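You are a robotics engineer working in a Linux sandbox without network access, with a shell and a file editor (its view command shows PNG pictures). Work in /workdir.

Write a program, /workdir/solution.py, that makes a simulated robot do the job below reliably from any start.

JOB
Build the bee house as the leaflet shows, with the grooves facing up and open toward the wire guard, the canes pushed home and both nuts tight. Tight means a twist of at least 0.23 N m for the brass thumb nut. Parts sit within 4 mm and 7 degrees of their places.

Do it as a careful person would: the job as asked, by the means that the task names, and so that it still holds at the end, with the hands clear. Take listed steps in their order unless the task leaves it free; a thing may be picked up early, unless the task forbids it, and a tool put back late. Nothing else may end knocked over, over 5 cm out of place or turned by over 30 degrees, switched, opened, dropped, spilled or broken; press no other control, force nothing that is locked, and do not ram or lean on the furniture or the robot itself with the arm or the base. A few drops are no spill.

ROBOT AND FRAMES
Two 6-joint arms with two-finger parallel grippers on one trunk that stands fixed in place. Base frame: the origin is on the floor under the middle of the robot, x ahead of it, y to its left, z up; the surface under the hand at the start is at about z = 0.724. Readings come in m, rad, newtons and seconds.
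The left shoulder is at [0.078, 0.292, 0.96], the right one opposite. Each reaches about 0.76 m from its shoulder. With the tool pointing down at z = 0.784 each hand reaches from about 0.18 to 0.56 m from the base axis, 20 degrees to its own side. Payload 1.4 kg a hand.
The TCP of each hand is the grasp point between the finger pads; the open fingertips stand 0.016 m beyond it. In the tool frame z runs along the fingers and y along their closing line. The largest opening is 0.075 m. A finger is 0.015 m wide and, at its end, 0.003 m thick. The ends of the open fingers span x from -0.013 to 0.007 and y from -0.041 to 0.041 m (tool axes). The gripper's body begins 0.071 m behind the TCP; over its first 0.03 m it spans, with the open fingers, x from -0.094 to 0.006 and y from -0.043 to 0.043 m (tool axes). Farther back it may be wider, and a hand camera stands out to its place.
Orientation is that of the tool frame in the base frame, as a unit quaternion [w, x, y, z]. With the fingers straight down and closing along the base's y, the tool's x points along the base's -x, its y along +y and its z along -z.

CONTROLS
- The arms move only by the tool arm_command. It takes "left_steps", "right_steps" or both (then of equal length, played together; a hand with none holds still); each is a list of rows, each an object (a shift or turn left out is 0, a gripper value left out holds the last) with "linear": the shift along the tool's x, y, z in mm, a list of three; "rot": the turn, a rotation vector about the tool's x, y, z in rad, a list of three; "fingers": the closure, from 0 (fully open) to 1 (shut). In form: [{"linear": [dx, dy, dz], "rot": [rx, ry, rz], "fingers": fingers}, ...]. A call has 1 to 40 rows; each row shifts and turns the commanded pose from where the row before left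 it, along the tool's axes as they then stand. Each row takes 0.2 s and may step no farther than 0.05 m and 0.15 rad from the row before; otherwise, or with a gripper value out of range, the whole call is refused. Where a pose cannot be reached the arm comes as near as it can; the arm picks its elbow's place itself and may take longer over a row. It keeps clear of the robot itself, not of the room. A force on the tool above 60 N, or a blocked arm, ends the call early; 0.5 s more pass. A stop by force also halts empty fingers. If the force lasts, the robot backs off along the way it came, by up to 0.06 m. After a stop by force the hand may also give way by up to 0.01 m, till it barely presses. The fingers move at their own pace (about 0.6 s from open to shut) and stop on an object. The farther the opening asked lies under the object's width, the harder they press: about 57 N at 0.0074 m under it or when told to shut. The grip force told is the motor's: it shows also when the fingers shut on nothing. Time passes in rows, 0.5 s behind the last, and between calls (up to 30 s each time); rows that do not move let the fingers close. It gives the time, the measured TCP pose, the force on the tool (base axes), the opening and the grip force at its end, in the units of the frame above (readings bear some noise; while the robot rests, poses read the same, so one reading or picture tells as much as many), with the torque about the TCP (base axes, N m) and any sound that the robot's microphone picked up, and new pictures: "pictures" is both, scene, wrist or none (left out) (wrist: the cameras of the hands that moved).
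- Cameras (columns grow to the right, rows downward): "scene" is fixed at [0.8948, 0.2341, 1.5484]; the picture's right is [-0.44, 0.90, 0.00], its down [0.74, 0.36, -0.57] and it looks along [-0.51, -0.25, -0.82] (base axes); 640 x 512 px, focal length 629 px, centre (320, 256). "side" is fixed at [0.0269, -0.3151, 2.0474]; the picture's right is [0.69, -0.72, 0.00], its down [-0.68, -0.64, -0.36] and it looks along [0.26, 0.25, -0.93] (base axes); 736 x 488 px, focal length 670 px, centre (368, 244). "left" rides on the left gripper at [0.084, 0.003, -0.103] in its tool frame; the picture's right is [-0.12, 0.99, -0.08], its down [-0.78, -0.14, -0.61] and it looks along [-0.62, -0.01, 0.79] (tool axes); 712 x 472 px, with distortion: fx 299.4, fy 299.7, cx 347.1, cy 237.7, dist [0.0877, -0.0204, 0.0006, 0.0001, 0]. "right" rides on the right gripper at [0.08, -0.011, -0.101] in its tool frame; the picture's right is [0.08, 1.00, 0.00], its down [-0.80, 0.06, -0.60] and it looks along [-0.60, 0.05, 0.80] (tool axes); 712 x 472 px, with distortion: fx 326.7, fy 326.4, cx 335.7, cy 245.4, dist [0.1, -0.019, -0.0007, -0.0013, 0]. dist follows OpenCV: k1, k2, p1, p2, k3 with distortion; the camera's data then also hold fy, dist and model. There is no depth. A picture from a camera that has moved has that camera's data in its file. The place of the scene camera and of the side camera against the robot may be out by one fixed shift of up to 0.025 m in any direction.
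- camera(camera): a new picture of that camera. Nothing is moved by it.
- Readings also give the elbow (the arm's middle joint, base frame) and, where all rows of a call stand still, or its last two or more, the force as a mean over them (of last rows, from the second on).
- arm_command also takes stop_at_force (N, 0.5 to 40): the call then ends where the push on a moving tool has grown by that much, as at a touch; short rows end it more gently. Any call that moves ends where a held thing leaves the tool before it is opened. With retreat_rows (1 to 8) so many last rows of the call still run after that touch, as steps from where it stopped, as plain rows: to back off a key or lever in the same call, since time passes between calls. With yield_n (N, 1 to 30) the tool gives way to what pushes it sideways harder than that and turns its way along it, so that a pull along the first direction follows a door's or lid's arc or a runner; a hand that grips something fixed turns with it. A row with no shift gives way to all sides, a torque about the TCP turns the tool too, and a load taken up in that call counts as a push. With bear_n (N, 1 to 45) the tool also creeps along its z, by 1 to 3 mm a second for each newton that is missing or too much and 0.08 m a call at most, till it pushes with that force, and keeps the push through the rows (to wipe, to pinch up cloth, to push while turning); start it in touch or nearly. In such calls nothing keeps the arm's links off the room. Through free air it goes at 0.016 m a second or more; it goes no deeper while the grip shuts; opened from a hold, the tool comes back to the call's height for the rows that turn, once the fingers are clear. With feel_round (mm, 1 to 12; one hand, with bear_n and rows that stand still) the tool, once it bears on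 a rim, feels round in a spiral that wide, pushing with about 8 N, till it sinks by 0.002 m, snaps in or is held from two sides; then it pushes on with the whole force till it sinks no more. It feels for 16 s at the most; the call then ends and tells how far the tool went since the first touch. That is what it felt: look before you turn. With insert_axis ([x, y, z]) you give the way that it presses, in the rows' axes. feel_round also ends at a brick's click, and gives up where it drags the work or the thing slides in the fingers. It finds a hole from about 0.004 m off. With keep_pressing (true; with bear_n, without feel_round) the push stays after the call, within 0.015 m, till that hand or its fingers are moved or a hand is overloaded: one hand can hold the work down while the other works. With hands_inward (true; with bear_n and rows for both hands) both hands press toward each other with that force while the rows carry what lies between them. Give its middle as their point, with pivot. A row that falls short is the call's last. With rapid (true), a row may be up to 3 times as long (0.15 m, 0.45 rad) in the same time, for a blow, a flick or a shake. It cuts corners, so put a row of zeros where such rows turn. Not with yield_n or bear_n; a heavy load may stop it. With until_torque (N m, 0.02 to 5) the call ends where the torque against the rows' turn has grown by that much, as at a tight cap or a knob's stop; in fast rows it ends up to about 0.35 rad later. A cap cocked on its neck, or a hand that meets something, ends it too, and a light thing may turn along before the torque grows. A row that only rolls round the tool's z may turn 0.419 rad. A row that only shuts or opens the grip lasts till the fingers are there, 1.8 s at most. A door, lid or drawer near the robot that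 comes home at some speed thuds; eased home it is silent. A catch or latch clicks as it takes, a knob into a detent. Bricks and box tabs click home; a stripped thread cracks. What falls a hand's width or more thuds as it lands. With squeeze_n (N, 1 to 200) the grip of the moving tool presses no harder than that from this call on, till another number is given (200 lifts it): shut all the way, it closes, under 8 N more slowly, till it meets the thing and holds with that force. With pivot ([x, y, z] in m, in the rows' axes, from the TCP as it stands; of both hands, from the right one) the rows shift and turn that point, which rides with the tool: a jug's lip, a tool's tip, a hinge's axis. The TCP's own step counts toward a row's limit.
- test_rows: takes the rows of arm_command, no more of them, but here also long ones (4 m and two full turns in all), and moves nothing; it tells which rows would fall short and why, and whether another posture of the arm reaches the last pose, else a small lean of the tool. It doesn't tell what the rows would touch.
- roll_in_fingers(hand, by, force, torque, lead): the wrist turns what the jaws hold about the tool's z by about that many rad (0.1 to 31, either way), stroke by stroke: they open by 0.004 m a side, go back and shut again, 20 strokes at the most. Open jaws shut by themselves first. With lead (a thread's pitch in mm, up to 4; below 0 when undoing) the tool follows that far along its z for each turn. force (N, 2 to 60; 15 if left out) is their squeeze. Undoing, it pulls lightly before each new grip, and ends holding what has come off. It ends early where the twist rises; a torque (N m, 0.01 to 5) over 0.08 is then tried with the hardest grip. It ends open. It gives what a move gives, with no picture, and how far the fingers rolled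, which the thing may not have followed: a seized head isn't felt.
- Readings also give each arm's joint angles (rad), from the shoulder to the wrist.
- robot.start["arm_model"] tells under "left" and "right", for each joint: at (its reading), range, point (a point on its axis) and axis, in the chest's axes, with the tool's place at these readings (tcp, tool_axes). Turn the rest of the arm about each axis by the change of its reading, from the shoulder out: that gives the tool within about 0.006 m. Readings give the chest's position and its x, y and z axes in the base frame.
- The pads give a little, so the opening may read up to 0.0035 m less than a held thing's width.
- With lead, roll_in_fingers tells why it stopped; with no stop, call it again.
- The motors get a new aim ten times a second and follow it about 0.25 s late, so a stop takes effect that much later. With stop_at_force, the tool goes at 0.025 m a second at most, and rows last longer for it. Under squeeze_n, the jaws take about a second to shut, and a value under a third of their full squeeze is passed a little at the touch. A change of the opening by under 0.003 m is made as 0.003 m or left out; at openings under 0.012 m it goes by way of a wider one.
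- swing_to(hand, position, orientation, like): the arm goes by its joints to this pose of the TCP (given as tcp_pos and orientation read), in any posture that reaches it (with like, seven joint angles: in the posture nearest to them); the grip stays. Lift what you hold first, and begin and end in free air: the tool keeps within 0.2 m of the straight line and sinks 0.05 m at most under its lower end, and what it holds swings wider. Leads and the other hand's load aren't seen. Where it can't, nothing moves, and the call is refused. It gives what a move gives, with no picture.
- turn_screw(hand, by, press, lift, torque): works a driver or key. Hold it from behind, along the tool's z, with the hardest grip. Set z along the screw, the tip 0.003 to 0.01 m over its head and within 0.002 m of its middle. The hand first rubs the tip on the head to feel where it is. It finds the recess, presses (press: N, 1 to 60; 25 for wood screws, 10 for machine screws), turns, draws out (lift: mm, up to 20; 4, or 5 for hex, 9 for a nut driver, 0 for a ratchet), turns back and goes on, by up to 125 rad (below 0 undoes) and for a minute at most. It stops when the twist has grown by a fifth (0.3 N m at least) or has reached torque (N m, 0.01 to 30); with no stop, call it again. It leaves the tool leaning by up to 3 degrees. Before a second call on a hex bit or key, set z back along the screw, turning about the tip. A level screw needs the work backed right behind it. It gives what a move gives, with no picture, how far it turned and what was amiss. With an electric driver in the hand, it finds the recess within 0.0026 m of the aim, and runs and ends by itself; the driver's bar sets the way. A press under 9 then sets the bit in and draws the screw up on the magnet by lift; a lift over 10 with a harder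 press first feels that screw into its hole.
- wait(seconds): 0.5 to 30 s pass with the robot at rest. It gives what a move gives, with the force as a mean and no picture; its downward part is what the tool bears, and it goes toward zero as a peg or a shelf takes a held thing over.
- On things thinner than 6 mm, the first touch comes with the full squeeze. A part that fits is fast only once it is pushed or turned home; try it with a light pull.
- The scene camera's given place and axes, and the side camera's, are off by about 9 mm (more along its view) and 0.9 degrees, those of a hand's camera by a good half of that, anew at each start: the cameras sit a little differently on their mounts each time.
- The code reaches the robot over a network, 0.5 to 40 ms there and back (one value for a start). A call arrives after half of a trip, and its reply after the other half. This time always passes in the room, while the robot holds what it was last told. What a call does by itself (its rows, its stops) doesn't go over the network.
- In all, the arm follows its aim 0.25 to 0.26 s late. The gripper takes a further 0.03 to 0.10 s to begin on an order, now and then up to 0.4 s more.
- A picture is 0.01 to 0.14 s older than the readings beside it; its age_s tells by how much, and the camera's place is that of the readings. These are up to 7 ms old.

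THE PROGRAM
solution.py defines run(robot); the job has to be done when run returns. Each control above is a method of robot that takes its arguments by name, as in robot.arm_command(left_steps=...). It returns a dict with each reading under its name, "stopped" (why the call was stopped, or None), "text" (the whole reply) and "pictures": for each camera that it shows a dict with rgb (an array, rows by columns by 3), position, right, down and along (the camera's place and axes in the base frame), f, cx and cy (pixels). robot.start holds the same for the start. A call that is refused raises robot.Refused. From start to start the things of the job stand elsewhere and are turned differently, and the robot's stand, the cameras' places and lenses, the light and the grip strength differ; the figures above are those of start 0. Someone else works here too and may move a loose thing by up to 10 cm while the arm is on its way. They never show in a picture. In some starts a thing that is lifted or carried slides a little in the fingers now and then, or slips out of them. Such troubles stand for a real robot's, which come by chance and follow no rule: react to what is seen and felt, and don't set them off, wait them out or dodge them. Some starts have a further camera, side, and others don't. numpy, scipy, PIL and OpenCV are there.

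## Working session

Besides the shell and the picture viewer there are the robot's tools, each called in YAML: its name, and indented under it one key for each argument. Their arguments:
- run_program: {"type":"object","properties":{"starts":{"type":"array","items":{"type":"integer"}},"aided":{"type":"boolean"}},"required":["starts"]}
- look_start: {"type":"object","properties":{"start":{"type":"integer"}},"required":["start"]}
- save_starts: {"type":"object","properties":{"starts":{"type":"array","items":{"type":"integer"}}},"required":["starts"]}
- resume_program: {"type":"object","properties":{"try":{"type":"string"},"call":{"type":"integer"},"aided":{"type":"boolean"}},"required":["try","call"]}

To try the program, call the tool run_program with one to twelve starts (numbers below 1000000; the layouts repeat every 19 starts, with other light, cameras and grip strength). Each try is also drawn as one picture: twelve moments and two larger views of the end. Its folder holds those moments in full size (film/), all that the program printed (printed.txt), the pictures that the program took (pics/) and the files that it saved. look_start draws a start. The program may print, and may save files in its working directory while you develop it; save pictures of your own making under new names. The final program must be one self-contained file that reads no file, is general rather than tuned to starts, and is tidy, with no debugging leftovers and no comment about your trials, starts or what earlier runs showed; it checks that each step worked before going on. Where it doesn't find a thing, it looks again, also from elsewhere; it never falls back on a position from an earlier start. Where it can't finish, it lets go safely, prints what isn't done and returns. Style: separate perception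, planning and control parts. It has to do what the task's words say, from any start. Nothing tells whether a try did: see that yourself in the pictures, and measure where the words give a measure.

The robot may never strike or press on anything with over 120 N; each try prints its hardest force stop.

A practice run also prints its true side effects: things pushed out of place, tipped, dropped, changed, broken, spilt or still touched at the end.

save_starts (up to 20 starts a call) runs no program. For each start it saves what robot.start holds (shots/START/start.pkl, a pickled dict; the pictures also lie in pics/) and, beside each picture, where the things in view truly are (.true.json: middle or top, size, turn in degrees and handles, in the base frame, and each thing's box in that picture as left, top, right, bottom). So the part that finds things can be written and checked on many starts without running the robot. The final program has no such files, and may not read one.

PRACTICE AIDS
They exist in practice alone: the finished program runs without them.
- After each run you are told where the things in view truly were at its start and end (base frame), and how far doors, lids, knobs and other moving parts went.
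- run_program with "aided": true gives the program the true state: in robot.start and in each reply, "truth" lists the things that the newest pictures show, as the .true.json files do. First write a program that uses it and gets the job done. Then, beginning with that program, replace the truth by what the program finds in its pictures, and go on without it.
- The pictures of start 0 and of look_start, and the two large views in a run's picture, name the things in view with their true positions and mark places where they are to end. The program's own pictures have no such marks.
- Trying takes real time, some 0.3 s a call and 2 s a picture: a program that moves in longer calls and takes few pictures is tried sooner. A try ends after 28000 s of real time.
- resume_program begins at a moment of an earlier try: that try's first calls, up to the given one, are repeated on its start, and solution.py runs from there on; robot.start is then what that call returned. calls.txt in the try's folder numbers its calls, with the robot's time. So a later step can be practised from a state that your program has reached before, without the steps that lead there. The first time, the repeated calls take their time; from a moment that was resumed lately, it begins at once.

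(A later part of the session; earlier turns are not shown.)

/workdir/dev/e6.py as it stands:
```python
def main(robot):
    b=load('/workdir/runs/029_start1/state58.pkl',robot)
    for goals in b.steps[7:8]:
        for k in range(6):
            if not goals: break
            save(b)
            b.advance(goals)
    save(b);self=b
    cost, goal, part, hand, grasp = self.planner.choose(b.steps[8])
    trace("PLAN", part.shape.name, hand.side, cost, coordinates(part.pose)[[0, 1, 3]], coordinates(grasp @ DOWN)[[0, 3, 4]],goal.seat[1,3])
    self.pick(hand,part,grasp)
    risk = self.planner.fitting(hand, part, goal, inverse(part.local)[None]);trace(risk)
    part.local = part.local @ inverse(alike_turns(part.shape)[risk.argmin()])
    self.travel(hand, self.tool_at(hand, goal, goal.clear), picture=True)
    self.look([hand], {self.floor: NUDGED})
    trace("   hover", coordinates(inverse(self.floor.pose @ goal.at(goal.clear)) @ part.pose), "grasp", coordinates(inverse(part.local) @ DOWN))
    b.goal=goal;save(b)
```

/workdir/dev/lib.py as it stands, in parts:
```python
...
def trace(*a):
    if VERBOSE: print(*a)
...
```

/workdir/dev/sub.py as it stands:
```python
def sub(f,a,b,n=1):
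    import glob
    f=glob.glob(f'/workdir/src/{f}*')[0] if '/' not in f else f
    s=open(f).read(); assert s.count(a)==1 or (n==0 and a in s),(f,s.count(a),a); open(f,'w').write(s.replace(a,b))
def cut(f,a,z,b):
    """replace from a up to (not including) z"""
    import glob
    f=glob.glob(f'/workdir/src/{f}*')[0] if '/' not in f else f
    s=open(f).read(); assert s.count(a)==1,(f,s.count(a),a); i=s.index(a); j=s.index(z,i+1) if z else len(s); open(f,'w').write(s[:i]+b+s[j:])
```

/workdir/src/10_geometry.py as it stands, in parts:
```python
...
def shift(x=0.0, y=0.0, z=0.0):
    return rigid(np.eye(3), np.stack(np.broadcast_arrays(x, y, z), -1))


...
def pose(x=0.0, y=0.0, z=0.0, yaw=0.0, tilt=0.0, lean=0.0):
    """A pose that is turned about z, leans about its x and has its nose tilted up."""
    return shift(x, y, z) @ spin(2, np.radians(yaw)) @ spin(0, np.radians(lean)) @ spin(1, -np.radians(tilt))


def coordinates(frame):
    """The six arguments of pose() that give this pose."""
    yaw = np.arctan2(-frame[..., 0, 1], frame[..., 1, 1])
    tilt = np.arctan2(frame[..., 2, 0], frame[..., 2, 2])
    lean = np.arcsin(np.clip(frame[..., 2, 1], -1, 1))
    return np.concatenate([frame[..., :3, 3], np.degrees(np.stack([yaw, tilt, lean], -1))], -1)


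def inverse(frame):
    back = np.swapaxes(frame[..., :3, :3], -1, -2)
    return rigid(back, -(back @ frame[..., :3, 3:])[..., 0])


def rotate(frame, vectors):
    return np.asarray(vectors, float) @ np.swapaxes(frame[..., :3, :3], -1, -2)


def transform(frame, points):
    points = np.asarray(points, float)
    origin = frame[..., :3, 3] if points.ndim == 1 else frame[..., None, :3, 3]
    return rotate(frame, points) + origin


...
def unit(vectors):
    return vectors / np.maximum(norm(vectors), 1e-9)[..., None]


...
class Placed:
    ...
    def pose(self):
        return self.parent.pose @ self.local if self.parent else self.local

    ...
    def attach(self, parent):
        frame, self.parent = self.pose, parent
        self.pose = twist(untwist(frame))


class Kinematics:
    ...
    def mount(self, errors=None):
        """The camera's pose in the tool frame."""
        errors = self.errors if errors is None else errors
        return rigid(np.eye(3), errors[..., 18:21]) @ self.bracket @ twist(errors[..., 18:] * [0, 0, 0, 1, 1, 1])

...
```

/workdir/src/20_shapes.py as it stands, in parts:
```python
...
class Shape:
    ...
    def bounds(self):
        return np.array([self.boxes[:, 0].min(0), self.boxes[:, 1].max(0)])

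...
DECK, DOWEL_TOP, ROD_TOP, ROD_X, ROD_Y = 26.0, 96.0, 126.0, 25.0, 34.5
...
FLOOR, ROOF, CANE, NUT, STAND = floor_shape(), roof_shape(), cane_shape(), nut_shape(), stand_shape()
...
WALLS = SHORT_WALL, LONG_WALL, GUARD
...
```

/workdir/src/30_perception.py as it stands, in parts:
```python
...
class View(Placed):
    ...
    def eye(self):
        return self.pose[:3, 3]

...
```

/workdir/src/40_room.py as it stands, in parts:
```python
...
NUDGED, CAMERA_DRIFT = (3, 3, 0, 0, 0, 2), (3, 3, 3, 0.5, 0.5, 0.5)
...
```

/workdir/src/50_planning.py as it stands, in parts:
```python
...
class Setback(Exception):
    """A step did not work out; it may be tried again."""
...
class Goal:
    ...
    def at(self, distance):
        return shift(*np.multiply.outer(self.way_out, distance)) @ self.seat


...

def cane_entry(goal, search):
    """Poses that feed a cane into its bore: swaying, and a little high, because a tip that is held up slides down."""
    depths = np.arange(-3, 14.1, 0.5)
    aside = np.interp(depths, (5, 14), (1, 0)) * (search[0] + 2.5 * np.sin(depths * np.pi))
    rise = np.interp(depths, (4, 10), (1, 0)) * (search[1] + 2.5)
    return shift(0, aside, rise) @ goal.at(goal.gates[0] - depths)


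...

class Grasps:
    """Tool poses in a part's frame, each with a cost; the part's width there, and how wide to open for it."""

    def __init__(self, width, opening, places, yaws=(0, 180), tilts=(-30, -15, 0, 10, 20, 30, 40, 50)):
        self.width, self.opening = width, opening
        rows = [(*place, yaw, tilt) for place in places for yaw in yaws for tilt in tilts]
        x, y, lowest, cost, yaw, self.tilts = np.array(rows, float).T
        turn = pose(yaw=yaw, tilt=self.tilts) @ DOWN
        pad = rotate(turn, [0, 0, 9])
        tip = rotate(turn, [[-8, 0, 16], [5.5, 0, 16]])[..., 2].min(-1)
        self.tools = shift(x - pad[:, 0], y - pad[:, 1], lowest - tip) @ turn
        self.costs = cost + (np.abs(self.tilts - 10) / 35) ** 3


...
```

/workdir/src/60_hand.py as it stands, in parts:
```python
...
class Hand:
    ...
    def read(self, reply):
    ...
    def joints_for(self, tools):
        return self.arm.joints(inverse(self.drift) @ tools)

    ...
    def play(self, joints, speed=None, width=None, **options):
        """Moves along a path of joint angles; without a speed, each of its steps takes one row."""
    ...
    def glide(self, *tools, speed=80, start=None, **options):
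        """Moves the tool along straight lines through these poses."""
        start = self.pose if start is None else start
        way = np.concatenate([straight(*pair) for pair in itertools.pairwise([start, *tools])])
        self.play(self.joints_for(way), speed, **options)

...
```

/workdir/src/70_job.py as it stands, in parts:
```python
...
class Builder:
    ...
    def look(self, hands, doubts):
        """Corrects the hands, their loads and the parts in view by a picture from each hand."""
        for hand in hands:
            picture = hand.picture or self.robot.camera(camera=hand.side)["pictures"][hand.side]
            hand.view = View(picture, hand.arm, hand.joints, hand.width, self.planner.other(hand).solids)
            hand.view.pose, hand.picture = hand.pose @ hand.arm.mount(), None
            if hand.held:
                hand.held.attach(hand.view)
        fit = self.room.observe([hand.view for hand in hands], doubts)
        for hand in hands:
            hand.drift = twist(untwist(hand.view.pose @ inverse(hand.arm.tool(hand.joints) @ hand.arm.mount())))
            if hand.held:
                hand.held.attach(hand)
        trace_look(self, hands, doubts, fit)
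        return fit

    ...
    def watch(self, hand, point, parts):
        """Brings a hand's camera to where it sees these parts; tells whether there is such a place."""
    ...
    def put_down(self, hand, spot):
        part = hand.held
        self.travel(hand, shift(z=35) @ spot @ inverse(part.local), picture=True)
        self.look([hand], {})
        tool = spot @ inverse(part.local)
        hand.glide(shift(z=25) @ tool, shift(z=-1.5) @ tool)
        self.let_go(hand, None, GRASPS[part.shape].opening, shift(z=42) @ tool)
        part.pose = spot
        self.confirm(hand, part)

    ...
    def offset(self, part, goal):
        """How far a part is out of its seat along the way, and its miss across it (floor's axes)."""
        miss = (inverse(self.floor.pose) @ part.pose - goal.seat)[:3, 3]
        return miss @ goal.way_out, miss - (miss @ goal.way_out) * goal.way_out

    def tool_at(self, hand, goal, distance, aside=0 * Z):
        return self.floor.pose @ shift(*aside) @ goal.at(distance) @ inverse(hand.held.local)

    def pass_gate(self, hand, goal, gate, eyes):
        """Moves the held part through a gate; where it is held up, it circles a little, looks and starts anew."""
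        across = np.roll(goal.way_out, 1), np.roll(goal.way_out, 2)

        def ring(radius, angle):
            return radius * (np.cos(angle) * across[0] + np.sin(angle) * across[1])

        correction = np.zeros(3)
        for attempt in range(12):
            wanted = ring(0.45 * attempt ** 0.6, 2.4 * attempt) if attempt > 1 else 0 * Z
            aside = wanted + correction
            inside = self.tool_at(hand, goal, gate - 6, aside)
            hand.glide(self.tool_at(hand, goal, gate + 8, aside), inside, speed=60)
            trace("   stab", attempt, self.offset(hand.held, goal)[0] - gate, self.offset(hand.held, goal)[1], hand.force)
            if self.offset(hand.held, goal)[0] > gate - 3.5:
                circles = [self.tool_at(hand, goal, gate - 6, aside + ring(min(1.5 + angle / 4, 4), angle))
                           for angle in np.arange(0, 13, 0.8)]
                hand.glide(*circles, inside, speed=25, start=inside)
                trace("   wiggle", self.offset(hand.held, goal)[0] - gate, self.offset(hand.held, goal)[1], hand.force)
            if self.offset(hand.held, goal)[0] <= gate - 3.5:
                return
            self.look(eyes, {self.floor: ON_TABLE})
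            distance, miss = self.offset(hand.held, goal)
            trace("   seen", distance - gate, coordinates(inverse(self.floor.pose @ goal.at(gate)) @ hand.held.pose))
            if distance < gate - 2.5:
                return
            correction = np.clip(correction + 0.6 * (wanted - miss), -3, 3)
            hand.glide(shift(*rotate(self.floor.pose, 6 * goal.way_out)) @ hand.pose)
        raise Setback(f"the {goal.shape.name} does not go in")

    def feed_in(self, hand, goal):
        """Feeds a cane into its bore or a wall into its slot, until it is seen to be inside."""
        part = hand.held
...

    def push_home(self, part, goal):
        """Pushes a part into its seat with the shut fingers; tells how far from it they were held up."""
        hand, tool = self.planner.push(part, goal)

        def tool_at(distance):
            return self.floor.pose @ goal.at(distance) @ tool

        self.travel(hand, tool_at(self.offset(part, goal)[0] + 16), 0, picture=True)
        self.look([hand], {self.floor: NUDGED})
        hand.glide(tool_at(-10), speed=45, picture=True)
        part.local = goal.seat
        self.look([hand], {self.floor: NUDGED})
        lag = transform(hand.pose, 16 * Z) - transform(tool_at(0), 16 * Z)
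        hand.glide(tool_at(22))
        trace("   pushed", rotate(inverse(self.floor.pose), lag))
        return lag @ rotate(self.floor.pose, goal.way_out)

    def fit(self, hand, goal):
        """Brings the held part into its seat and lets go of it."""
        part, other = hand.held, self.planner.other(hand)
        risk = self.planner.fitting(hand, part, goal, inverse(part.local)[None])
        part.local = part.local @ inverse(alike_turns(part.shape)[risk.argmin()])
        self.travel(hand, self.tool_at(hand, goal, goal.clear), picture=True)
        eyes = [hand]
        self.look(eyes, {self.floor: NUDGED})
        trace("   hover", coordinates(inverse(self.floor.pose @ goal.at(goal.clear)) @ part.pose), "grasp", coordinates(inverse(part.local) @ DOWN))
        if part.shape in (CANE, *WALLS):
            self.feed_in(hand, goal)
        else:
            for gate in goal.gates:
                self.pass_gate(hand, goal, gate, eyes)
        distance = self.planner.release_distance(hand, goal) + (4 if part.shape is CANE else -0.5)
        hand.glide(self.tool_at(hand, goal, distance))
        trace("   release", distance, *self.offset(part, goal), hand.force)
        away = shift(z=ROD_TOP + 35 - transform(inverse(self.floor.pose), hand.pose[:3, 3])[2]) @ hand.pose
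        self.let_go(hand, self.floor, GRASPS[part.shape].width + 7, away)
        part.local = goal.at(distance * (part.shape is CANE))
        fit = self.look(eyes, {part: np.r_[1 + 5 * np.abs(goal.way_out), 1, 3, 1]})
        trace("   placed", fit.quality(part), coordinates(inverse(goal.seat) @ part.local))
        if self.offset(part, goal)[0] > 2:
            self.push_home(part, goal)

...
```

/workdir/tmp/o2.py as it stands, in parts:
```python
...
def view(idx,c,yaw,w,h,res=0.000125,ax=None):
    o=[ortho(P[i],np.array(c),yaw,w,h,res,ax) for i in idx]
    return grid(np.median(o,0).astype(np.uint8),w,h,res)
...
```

resume_program:
  try: "029_start1"
  call: 260

```text
start 1: the program ran to its end; ended at 857 s after 51 calls; force stops 0; side effects: bee nut is still touched; picture: runs/030_start1/film.png
truly, at the start (base frame, m): bee house floor middle [0.513, -0.057, 0.777], turned -103.0 degrees; pale nest tray middle [0.431, 0.32, 0.722], turned -122.0 degrees; pale nest tray middle [0.394, 0.234, 0.722], turned 86.0 degrees; pale nest tray middle [0.297, -0.239, 0.722], turned 82.0 degrees; dark nest tray middle [0.291, -0.161, 0.722], turned 73.0 degrees; dark nest tray middle [0.265, -0.349, 0.722], turned 132.0 degrees; dark nest tray middle [0.367, 0.158, 0.722], turned 89.0 degrees; cane block middle [0.329, 0.079, 0.726], turned -79.0 degrees; cane block middle [0.337, -0.04, 0.726], turned -131.0 degrees; bamboo cane middle [0.634, 0.36, 0.726], turned -104.0 degrees; bamboo cane middle [0.629, 0.33, 0.726], turned -104.0 degrees; bamboo cane middle [0.618, 0.298, 0.726], turned -104.0 degrees; bamboo cane middle [0.611, 0.267, 0.726], turned -104.0 degrees; short wall middle [0.498, -0.172, 0.765], turned -14.0 degrees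; long wall middle [0.491, -0.199, 0.765], turned -14.0 degrees; short wall middle [0.484, -0.226, 0.765], turned -14.0 degrees
truly, at the end (base frame, m): bee house floor middle [0.428, -0.026, 0.777], turned -91.0 degrees; pale nest tray middle [0.432, 0.007, 0.748], turned -91.0 degrees; pale nest tray middle [0.431, 0.007, 0.764], turned -91.0 degrees; pale nest tray middle [0.431, 0.007, 0.78], turned -91.0 degrees; dark nest tray middle [0.431, -0.061, 0.748], turned -91.0 degrees; dark nest tray middle [0.431, -0.061, 0.78], turned -90.0 degrees; dark nest tray middle [0.431, -0.061, 0.764], turned -91.0 degrees; cane block middle [0.432, 0.008, 0.8], turned -90.0 degrees; cane block middle [0.43, -0.061, 0.8], turned -89.0 degrees; bamboo cane middle [0.426, 0.021, 0.799], turned -90.0 degrees; bamboo cane middle [0.426, -0.004, 0.799], turned -90.0 degrees; short wall middle [0.431, -0.095, 0.771], turned -1.0 degrees; long wall middle [0.489, -0.027, 0.771], turned 89.0 degrees; short wall middle [0.432, 0.043, 0.771], turned 0.0 degrees; wire guard middle [0.367, -0.026, 0.771], turned 89.0 degrees; short wall middle [0.431, -0.026, 0.771], turned 0.0 degrees
real 257 in calls 251 calls 52
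```

```bash
cd /workdir; ./tr | cut -c1-130
```

```text
0 PLAN roof left 14.38 [569.1 139.6 77.7] [-15.5 180.0 30.0]
1     look l [-3.1 2.4 -0.84] *roof:0.75/162 flor:0.68/112 wird:0.84/73 loll:0.74/42 shll:0.71/46
2    at grip [-0.04 0.06 -0.07]
3    width 17.80
6     look l [0.00 0.00 0.00] *roof:0.75/270
9     look l [0.03 0.46 -1.2] *roof:0.76/156 nuut:0.71/41
9 PLAN roof left 0.45 [435.3 243.3 -106.9] [-8.1 -0.00 20.0]
10     look l [0.05 -0.30 -0.51] *roof:0.85/257 wird:0.57/96 flor:0.70/57 shll:0.68/37 wack:0.65/24
11    at grip [-0.18 0.29 -0.34]
12    width 17.60
15     look l [-2.1 -3.4 1.0] *roof:0.86/240 *flor:0.00/0 wack:0.58/51
15    hover [-6.0 -0.59 -7.9 -0.54 -1.1 0.84] grasp [-8.2 -0.25 30.7 0.21 19.8 0.08]
16    stab 0 0.46 [2.7 -1.9 0.00] [0.30 -2.4 6.1]
17    wiggle 0.98 [3.9 -4.6 0.00] [0.60 -2.1 1.9]
18     look l [-2.2 -5.3 1.2] *roof:0.87/239 *flor:0.00/0 wack:0.51/45
18    seen 1.20 [3.8 -6.5 1.2 -0.23 1.5 -0.56]
20    stab 1 0.91 [-1.8 0.72 0.00] [0.90 -1.4 3.4]
21    wiggle 1.35 [1.2 -2.0 0.00] [0.40 -1.2 1.9]
22     look l [-1.8 -6.4 0.12] *roof:0.86/240 *flor:0.00/0 wack:0.52/46
22    seen 0.26 [1.6 -3.1 0.26 -0.33 1.2 -0.63]
24    stab 2 -0.24 [-2.1 0.39 0.00] [1.0 -1.9 6.2]
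25    wiggle 0.18 [0.40 -1.7 0.00] [0.60 -0.50 1.5]
26     look l [-1.5 -7.8 -0.34] *roof:0.86/240 *flor:0.00/0 wack:0.56/47
26    seen -0.25 [0.78 -3.1 -0.25 -0.16 0.96 -0.61]
28    stab 3 -0.74 [-2.2 1.4 0.00] [0.20 -2.2 4.2]
29    wiggle -0.03 [-0.47 -0.50 0.00] [0.90 -2.2 0.70]
30     look l [0.03 -8.0 -1.4] *roof:0.85/239 *flor:0.00/0 wack:0.54/46
30    seen -1.03 [1.1 -0.77 -1.0 -0.24 0.80 -0.77]
32    stab 4 -1.63 [-2.3 1.1 0.00] [0.50 0.20 4.6]
33    wiggle -1.18 [-0.84 -0.20 0.00] [0.50 0.20 1.3]
34     look l [1.4 -8.9 -2.5] *roof:0.85/240 *flor:0.00/0 wack:0.53/47
34    seen -2.30 [0.62 -1.0 -2.3 -0.13 0.75 -0.48]
36    stab 5 -2.87 [0.12 0.46 0.00] [1.4 -1.7 3.6]
37    wiggle -2.47 [-0.37 -0.18 0.00] [0.50 -1.2 1.2]
38     look l [1.1 -10.0 -2.8] *roof:0.85/238 *flor:0.00/0 wack:0.54/47
38    seen -2.74 [-0.62 -1.3 -2.7 -0.32 1.0 -0.44]
39    release -0.50 19.26 [0.69 -0.43 0.00] [-1.4 0.00 7.1]
41     look l [1.5 -9.3 -10.4] *roof:0.59/262 wack:0.40/54 flor:0.00/0
41    placed 0.59 [-1.1 0.04 10.6 -0.27 9.8 -0.19]
43     look r [-1.3 -10.9 -6.4] *flor:0.00/0 roof:0.83/268 lend:0.89/72 wack:0.65/48
44     look r [-1.9 -9.8 -6.1] *flor:0.00/6 roof:0.20/233 lend:0.89/71 wack:0.60/47
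45    pushed [0.31 -2.8 11.7]
45 PLAN nut left 1.40 [441.8 445.6 0.10] [0.00 -60.0 0.00] 34.50
46     look l [0.09 -0.70 -0.16] *nuut:0.74/58 nuut:0.75/52
47    at grip [0.57 -0.63 -0.12]
48    width 21.70
49 [inf inf inf inf 1.4 inf inf inf inf 3.8 2.4 inf]
51     look l [2.7 2.6 5.7] *nuut:0.67/54 *flor:0.44/8 roof:0.25/160
51    hover [2.1 1.8 2.7 -1.0 -1.8 -0.83] grasp [-1.4 -1.9 27.2 59.7 1.3 -0.65]
```

```bash
cd /workdir; export OMP_NUM_THREADS=1 OPENBLAS_NUM_THREADS=1; python3 - <<'E'
exec(open('dev/sub.py').read())
cut('50','def cane_entry','class Grasps:','''def entry(goal, gate, forward, attempt):
    """Poses, one for each row, that take a part through a gate; `forward` points from the wrist to the part.

    The part sways from side to side, and it starts short of its place, because it slides away from
    the wrist when it is held up. A wall goes corner first, slides to the slot's end and is levelled.
    """
    search = 0.8 * max(attempt - 1, 0) ** 0.6 * np.array([np.cos(2.4 * attempt), np.sin(2.4 * attempt)])
    count = np.arange(39 if goal.shape in (CANE, *WALLS) else 27 if attempt else 5)
    sway = np.sin(count * np.pi / 2)

    def phases(*values):
        return np.interp(count / count[-1], (0, 0.53, 0.68, 0.92, 1), values)

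    if goal.shape is CANE:
        return (shift(0, phases(1, 1, 0.7, 0.2, 0) * (search[0] + 2.5 * sway), phases(1, 0.7, 0.2, 0, 0) * (search[1] + 2.5))
                @ goal.at(gate - phases(-3, 6, 9, 13, 14)))
    if goal.shape in WALLS:
        end = np.sign(forward[0]) * goal.shape.bounds[1, 0]
        corner = pose(end + np.sign(end) * phases(-12, -12, 7, 5, 0), phases(1, 1, 0.3, 0.5, 0) * (search[0] + 5 * sway),
                      tilt=phases(1, 1, 1, 0, 0) * -380 / end)
        return goal.at(gate - phases(-3, 8, 7, 7, 7)) @ corner @ shift(-end)
    aside = min(attempt, 1) * phases(1, 1, 1, 0.5, 0)[:, None] * (
        np.outer(search[1] + phases(-3, 0, 1, 2, 2), forward) + np.outer(search[0] + 3.5 * sway, np.cross(Z, forward)))
    return goal.at(gate - phases(-2, 3, 4.5, 7, 8)) @ pose(*aside.T, yaw=min(attempt, 1) * np.sin(count * np.pi * 9 / 26))


''')
cut('70','    def pass_gate','    def push_home','''    def pass_gate(self, hand, goal, gate, eyes):
        """Takes the held part through a gate; while it is held up, it is drawn back, looked at and tried again."""
        part = hand.held
        hidden = part.shape in (CANE, *WALLS)
        for attempt in range(8):
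            if attempt == 3:
                self.add_witness(eyes, part)
            way = entry(goal, gate, unit(-part.local[0, :3] * [1, 1, 0]), attempt)
            if attempt or part.shape in (ROOF, *WALLS):
                hand.glide(self.floor.pose @ shift(*7 * goal.way_out) @ way[0] @ inverse(part.local), picture=True)
                self.look(eyes, {self.floor: NUDGED})
                trace("   before", coordinates(inverse(self.floor.pose @ shift(*7 * goal.way_out) @ way[0]) @ part.pose))
            tools = self.floor.pose @ way @ inverse(part.local)
            hand.glide(shift(*rotate(self.floor.pose, 4 * goal.way_out)) @ tools[0], tools[0])
            hand.play(hand.joints_for(tools), picture=hidden)
            if hidden:
                self.look(eyes, {self.floor: NUDGED})
            points = np.outer([-1, 1], X * (part.shape.bounds[1, 0] if hidden else ROD_X * (part.shape is not NUT)))
            lag = (transform(inverse(self.floor.pose) @ part.pose, points) - transform(way[-1], points)) @ goal.way_out
            trace("   fed", attempt, lag, self.offset(part, goal)[1], hand.force)
            if lag.max() < (6 if part.shape is CANE else 3.5):
                return
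            hand.glide(shift(*rotate(self.floor.pose, 8 * goal.way_out)) @ hand.pose)
        raise Setback(f"the {part.shape.name} does not go in")

    def add_witness(self, eyes, part):
        """Lets the other hand look on too, if it can."""
        other = self.planner.other(eyes[0])
        if other not in eyes and self.watch(other, (part.middle + self.floor.middle) / 2, [part, self.floor]):
            eyes.append(other)

''')
sub('70','''        eyes = [hand]
        self.look(eyes, {self.floor: NUDGED})
''','''        eyes = [hand]
        if part.shape is ROOF:
            self.add_witness(eyes, part)
        self.look(eyes, {self.floor: NUDGED})
''')
sub('70','part, other = hand.held, self.planner.other(hand)\n        risk','part = hand.held\n        risk')
sub('70','''        if part.shape in (CANE, *WALLS):
            self.feed_in(hand, goal)
        else:
            for gate in goal.gates:
                self.pass_gate(hand, goal, gate, eyes)
''','''        for gate in goal.gates:
            self.pass_gate(hand, goal, gate, eyes)
''')
sub('70','''            hand.view.pose, hand.picture = hand.pose @ hand.arm.mount(), None
            if hand.held:
                hand.held.attach(hand.view)
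''','''            hand.drift, hand.picture = np.eye(4), None
            if hand.held:
                hand.held.attach(hand.view)
''')
sub('70','''    def tool_at(self, hand, goal, distance, aside=0 * Z):
        return self.floor.pose @ shift(*aside) @ goal.at''','''    def tool_at(self, hand, goal, distance):
        return self.floor.pose @ goal.at''')
E
sed -i 's#029_start1/state58#030_start1/state9#' dev/e6.py; ./mk e6
```

```text
1961 solution.py
```

resume_program:
  try: "030_start1"
  call: 269

```text
start 1: the program ran to its end; ended at 822 s after 25 calls; force stops 0; side effects: bee nut is still touched; picture: runs/031_start1/film.png
truly, at the start (base frame, m): bee house floor middle [0.513, -0.057, 0.777], turned -103.0 degrees; pale nest tray middle [0.431, 0.32, 0.722], turned -122.0 degrees; pale nest tray middle [0.394, 0.234, 0.722], turned 86.0 degrees; pale nest tray middle [0.297, -0.239, 0.722], turned 82.0 degrees; dark nest tray middle [0.291, -0.161, 0.722], turned 73.0 degrees; dark nest tray middle [0.265, -0.349, 0.722], turned 132.0 degrees; dark nest tray middle [0.367, 0.158, 0.722], turned 89.0 degrees; cane block middle [0.329, 0.079, 0.726], turned -79.0 degrees; cane block middle [0.337, -0.04, 0.726], turned -131.0 degrees; bamboo cane middle [0.634, 0.36, 0.726], turned -104.0 degrees; bamboo cane middle [0.629, 0.33, 0.726], turned -104.0 degrees; bamboo cane middle [0.618, 0.298, 0.726], turned -104.0 degrees; bamboo cane middle [0.611, 0.267, 0.726], turned -104.0 degrees; short wall middle [0.498, -0.172, 0.765], turned -14.0 degrees; long wall middle [0.491, -0.199, 0.765], turned -14.0 degrees; short wall middle [0.484, -0.226, 0.765], turned -14.0 degrees
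truly, at the end (base frame, m): bee house floor middle [0.428, -0.026, 0.777], turned -91.0 degrees; pale nest tray middle [0.432, 0.007, 0.748], turned -91.0 degrees; pale nest tray middle [0.431, 0.007, 0.764], turned -91.0 degrees; pale nest tray middle [0.431, 0.007, 0.78], turned -91.0 degrees; dark nest tray middle [0.431, -0.061, 0.748], turned -91.0 degrees; dark nest tray middle [0.431, -0.061, 0.78], turned -90.0 degrees; dark nest tray middle [0.431, -0.061, 0.764], turned -91.0 degrees; cane block middle [0.432, 0.008, 0.8], turned -90.0 degrees; cane block middle [0.43, -0.061, 0.8], turned -89.0 degrees; bamboo cane middle [0.426, 0.021, 0.799], turned -90.0 degrees; bamboo cane middle [0.424, -0.073, 0.799], turned -89.0 degrees; bamboo cane middle [0.422, -0.049, 0.799], turned -88.0 degrees; bamboo cane middle [0.426, -0.004, 0.799], turned -90.0 degrees; short wall middle [0.431, -0.096, 0.771], turned -1.0 degrees; long wall middle [0.489, -0.027, 0.771], turned 89.0 degrees; short wall middle [0.432, 0.043, 0.771], turned 0.0 degrees
real 114 in calls 111 calls 26
```

```bash
cd /workdir; ./tr | cut -c1-130
```

```text
0 PLAN roof left 0.45 [435.3 243.3 -106.9] [-8.1 -0.00 20.0]
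1     look l [-0.10 -0.60 -0.57] *roof:0.87/257 wird:0.58/91 flor:0.67/57 shll:0.41/37
2    at grip [-0.69 0.59 -0.06]
3    width 17.60
7     look l [-1.9 -0.31 1.5] r [1.8 0.51 3.2] *roof:0.76/488 *flor:0.73/116 wack:0.62/145 wird:0.76/215 shll:0.52/80
7    hover [-5.3 2.4 -7.1 -0.10 -1.2 0.22] grasp [-7.6 -0.28 31.5 0.23 20.0 0.15]
9     look l [-3.9 -4.1 2.5] r [2.2 1.8 3.2] *roof:0.68/490 *flor:0.75/110 wack:0.62/145 wird:0.74/215 shll:0.64/61
9    before [-4.9 -2.9 -5.2 1.1 -0.90 1.5]
11    fed 0 [9.3 9.5] [-0.54 -0.58 0.00] [-1.6 -0.90 5.7]
14     look l [-1.4 0.17 0.90] r [2.3 0.75 3.4] *roof:0.79/487 *flor:0.75/111 wack:0.62/146 wird:0.75/215 shll:0.70/81
14    before [-0.13 4.6 -5.5 -1.4 -0.70 -0.21]
16    fed 1 [-5.3 -6.0] [-2.9 -0.31 0.00] [4.6 -4.1 -1.4]
17    release -0.50 0.73 [-0.76 -0.10 0.00] [1.8 -1.2 1.5]
20     look l [1.0 0.95 0.46] r [2.0 1.3 3.5] *roof:0.73/465 wack:0.61/157 flor:0.75/133 wird:0.78/87 shll:0.84/31
20    placed 0.73 [0.38 0.19 0.30 0.22 -0.07 -0.11]
20 PLAN nut left 1.26 [441.6 445.2 0.10] [0.00 -60.0 0.00] 34.50
21     look l [-0.20 -1.2 -0.81] *nuut:0.70/57 nuut:0.72/52 flor:0.71/20
22    at grip [-0.06 1.7 -2.6]
23    width 21.50
24 [inf inf inf inf 1.3 inf inf inf inf 3.1 2.5 inf]
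25     look l [0.73 2.2 0.46] *nuut:0.61/53 *flor:0.38/6 roof:0.76/149
25    hover [2.4 2.8 -3.4 -0.30 -0.68 0.27] grasp [-0.60 -1.8 30.3 60.5 0.20 -0.09]
```

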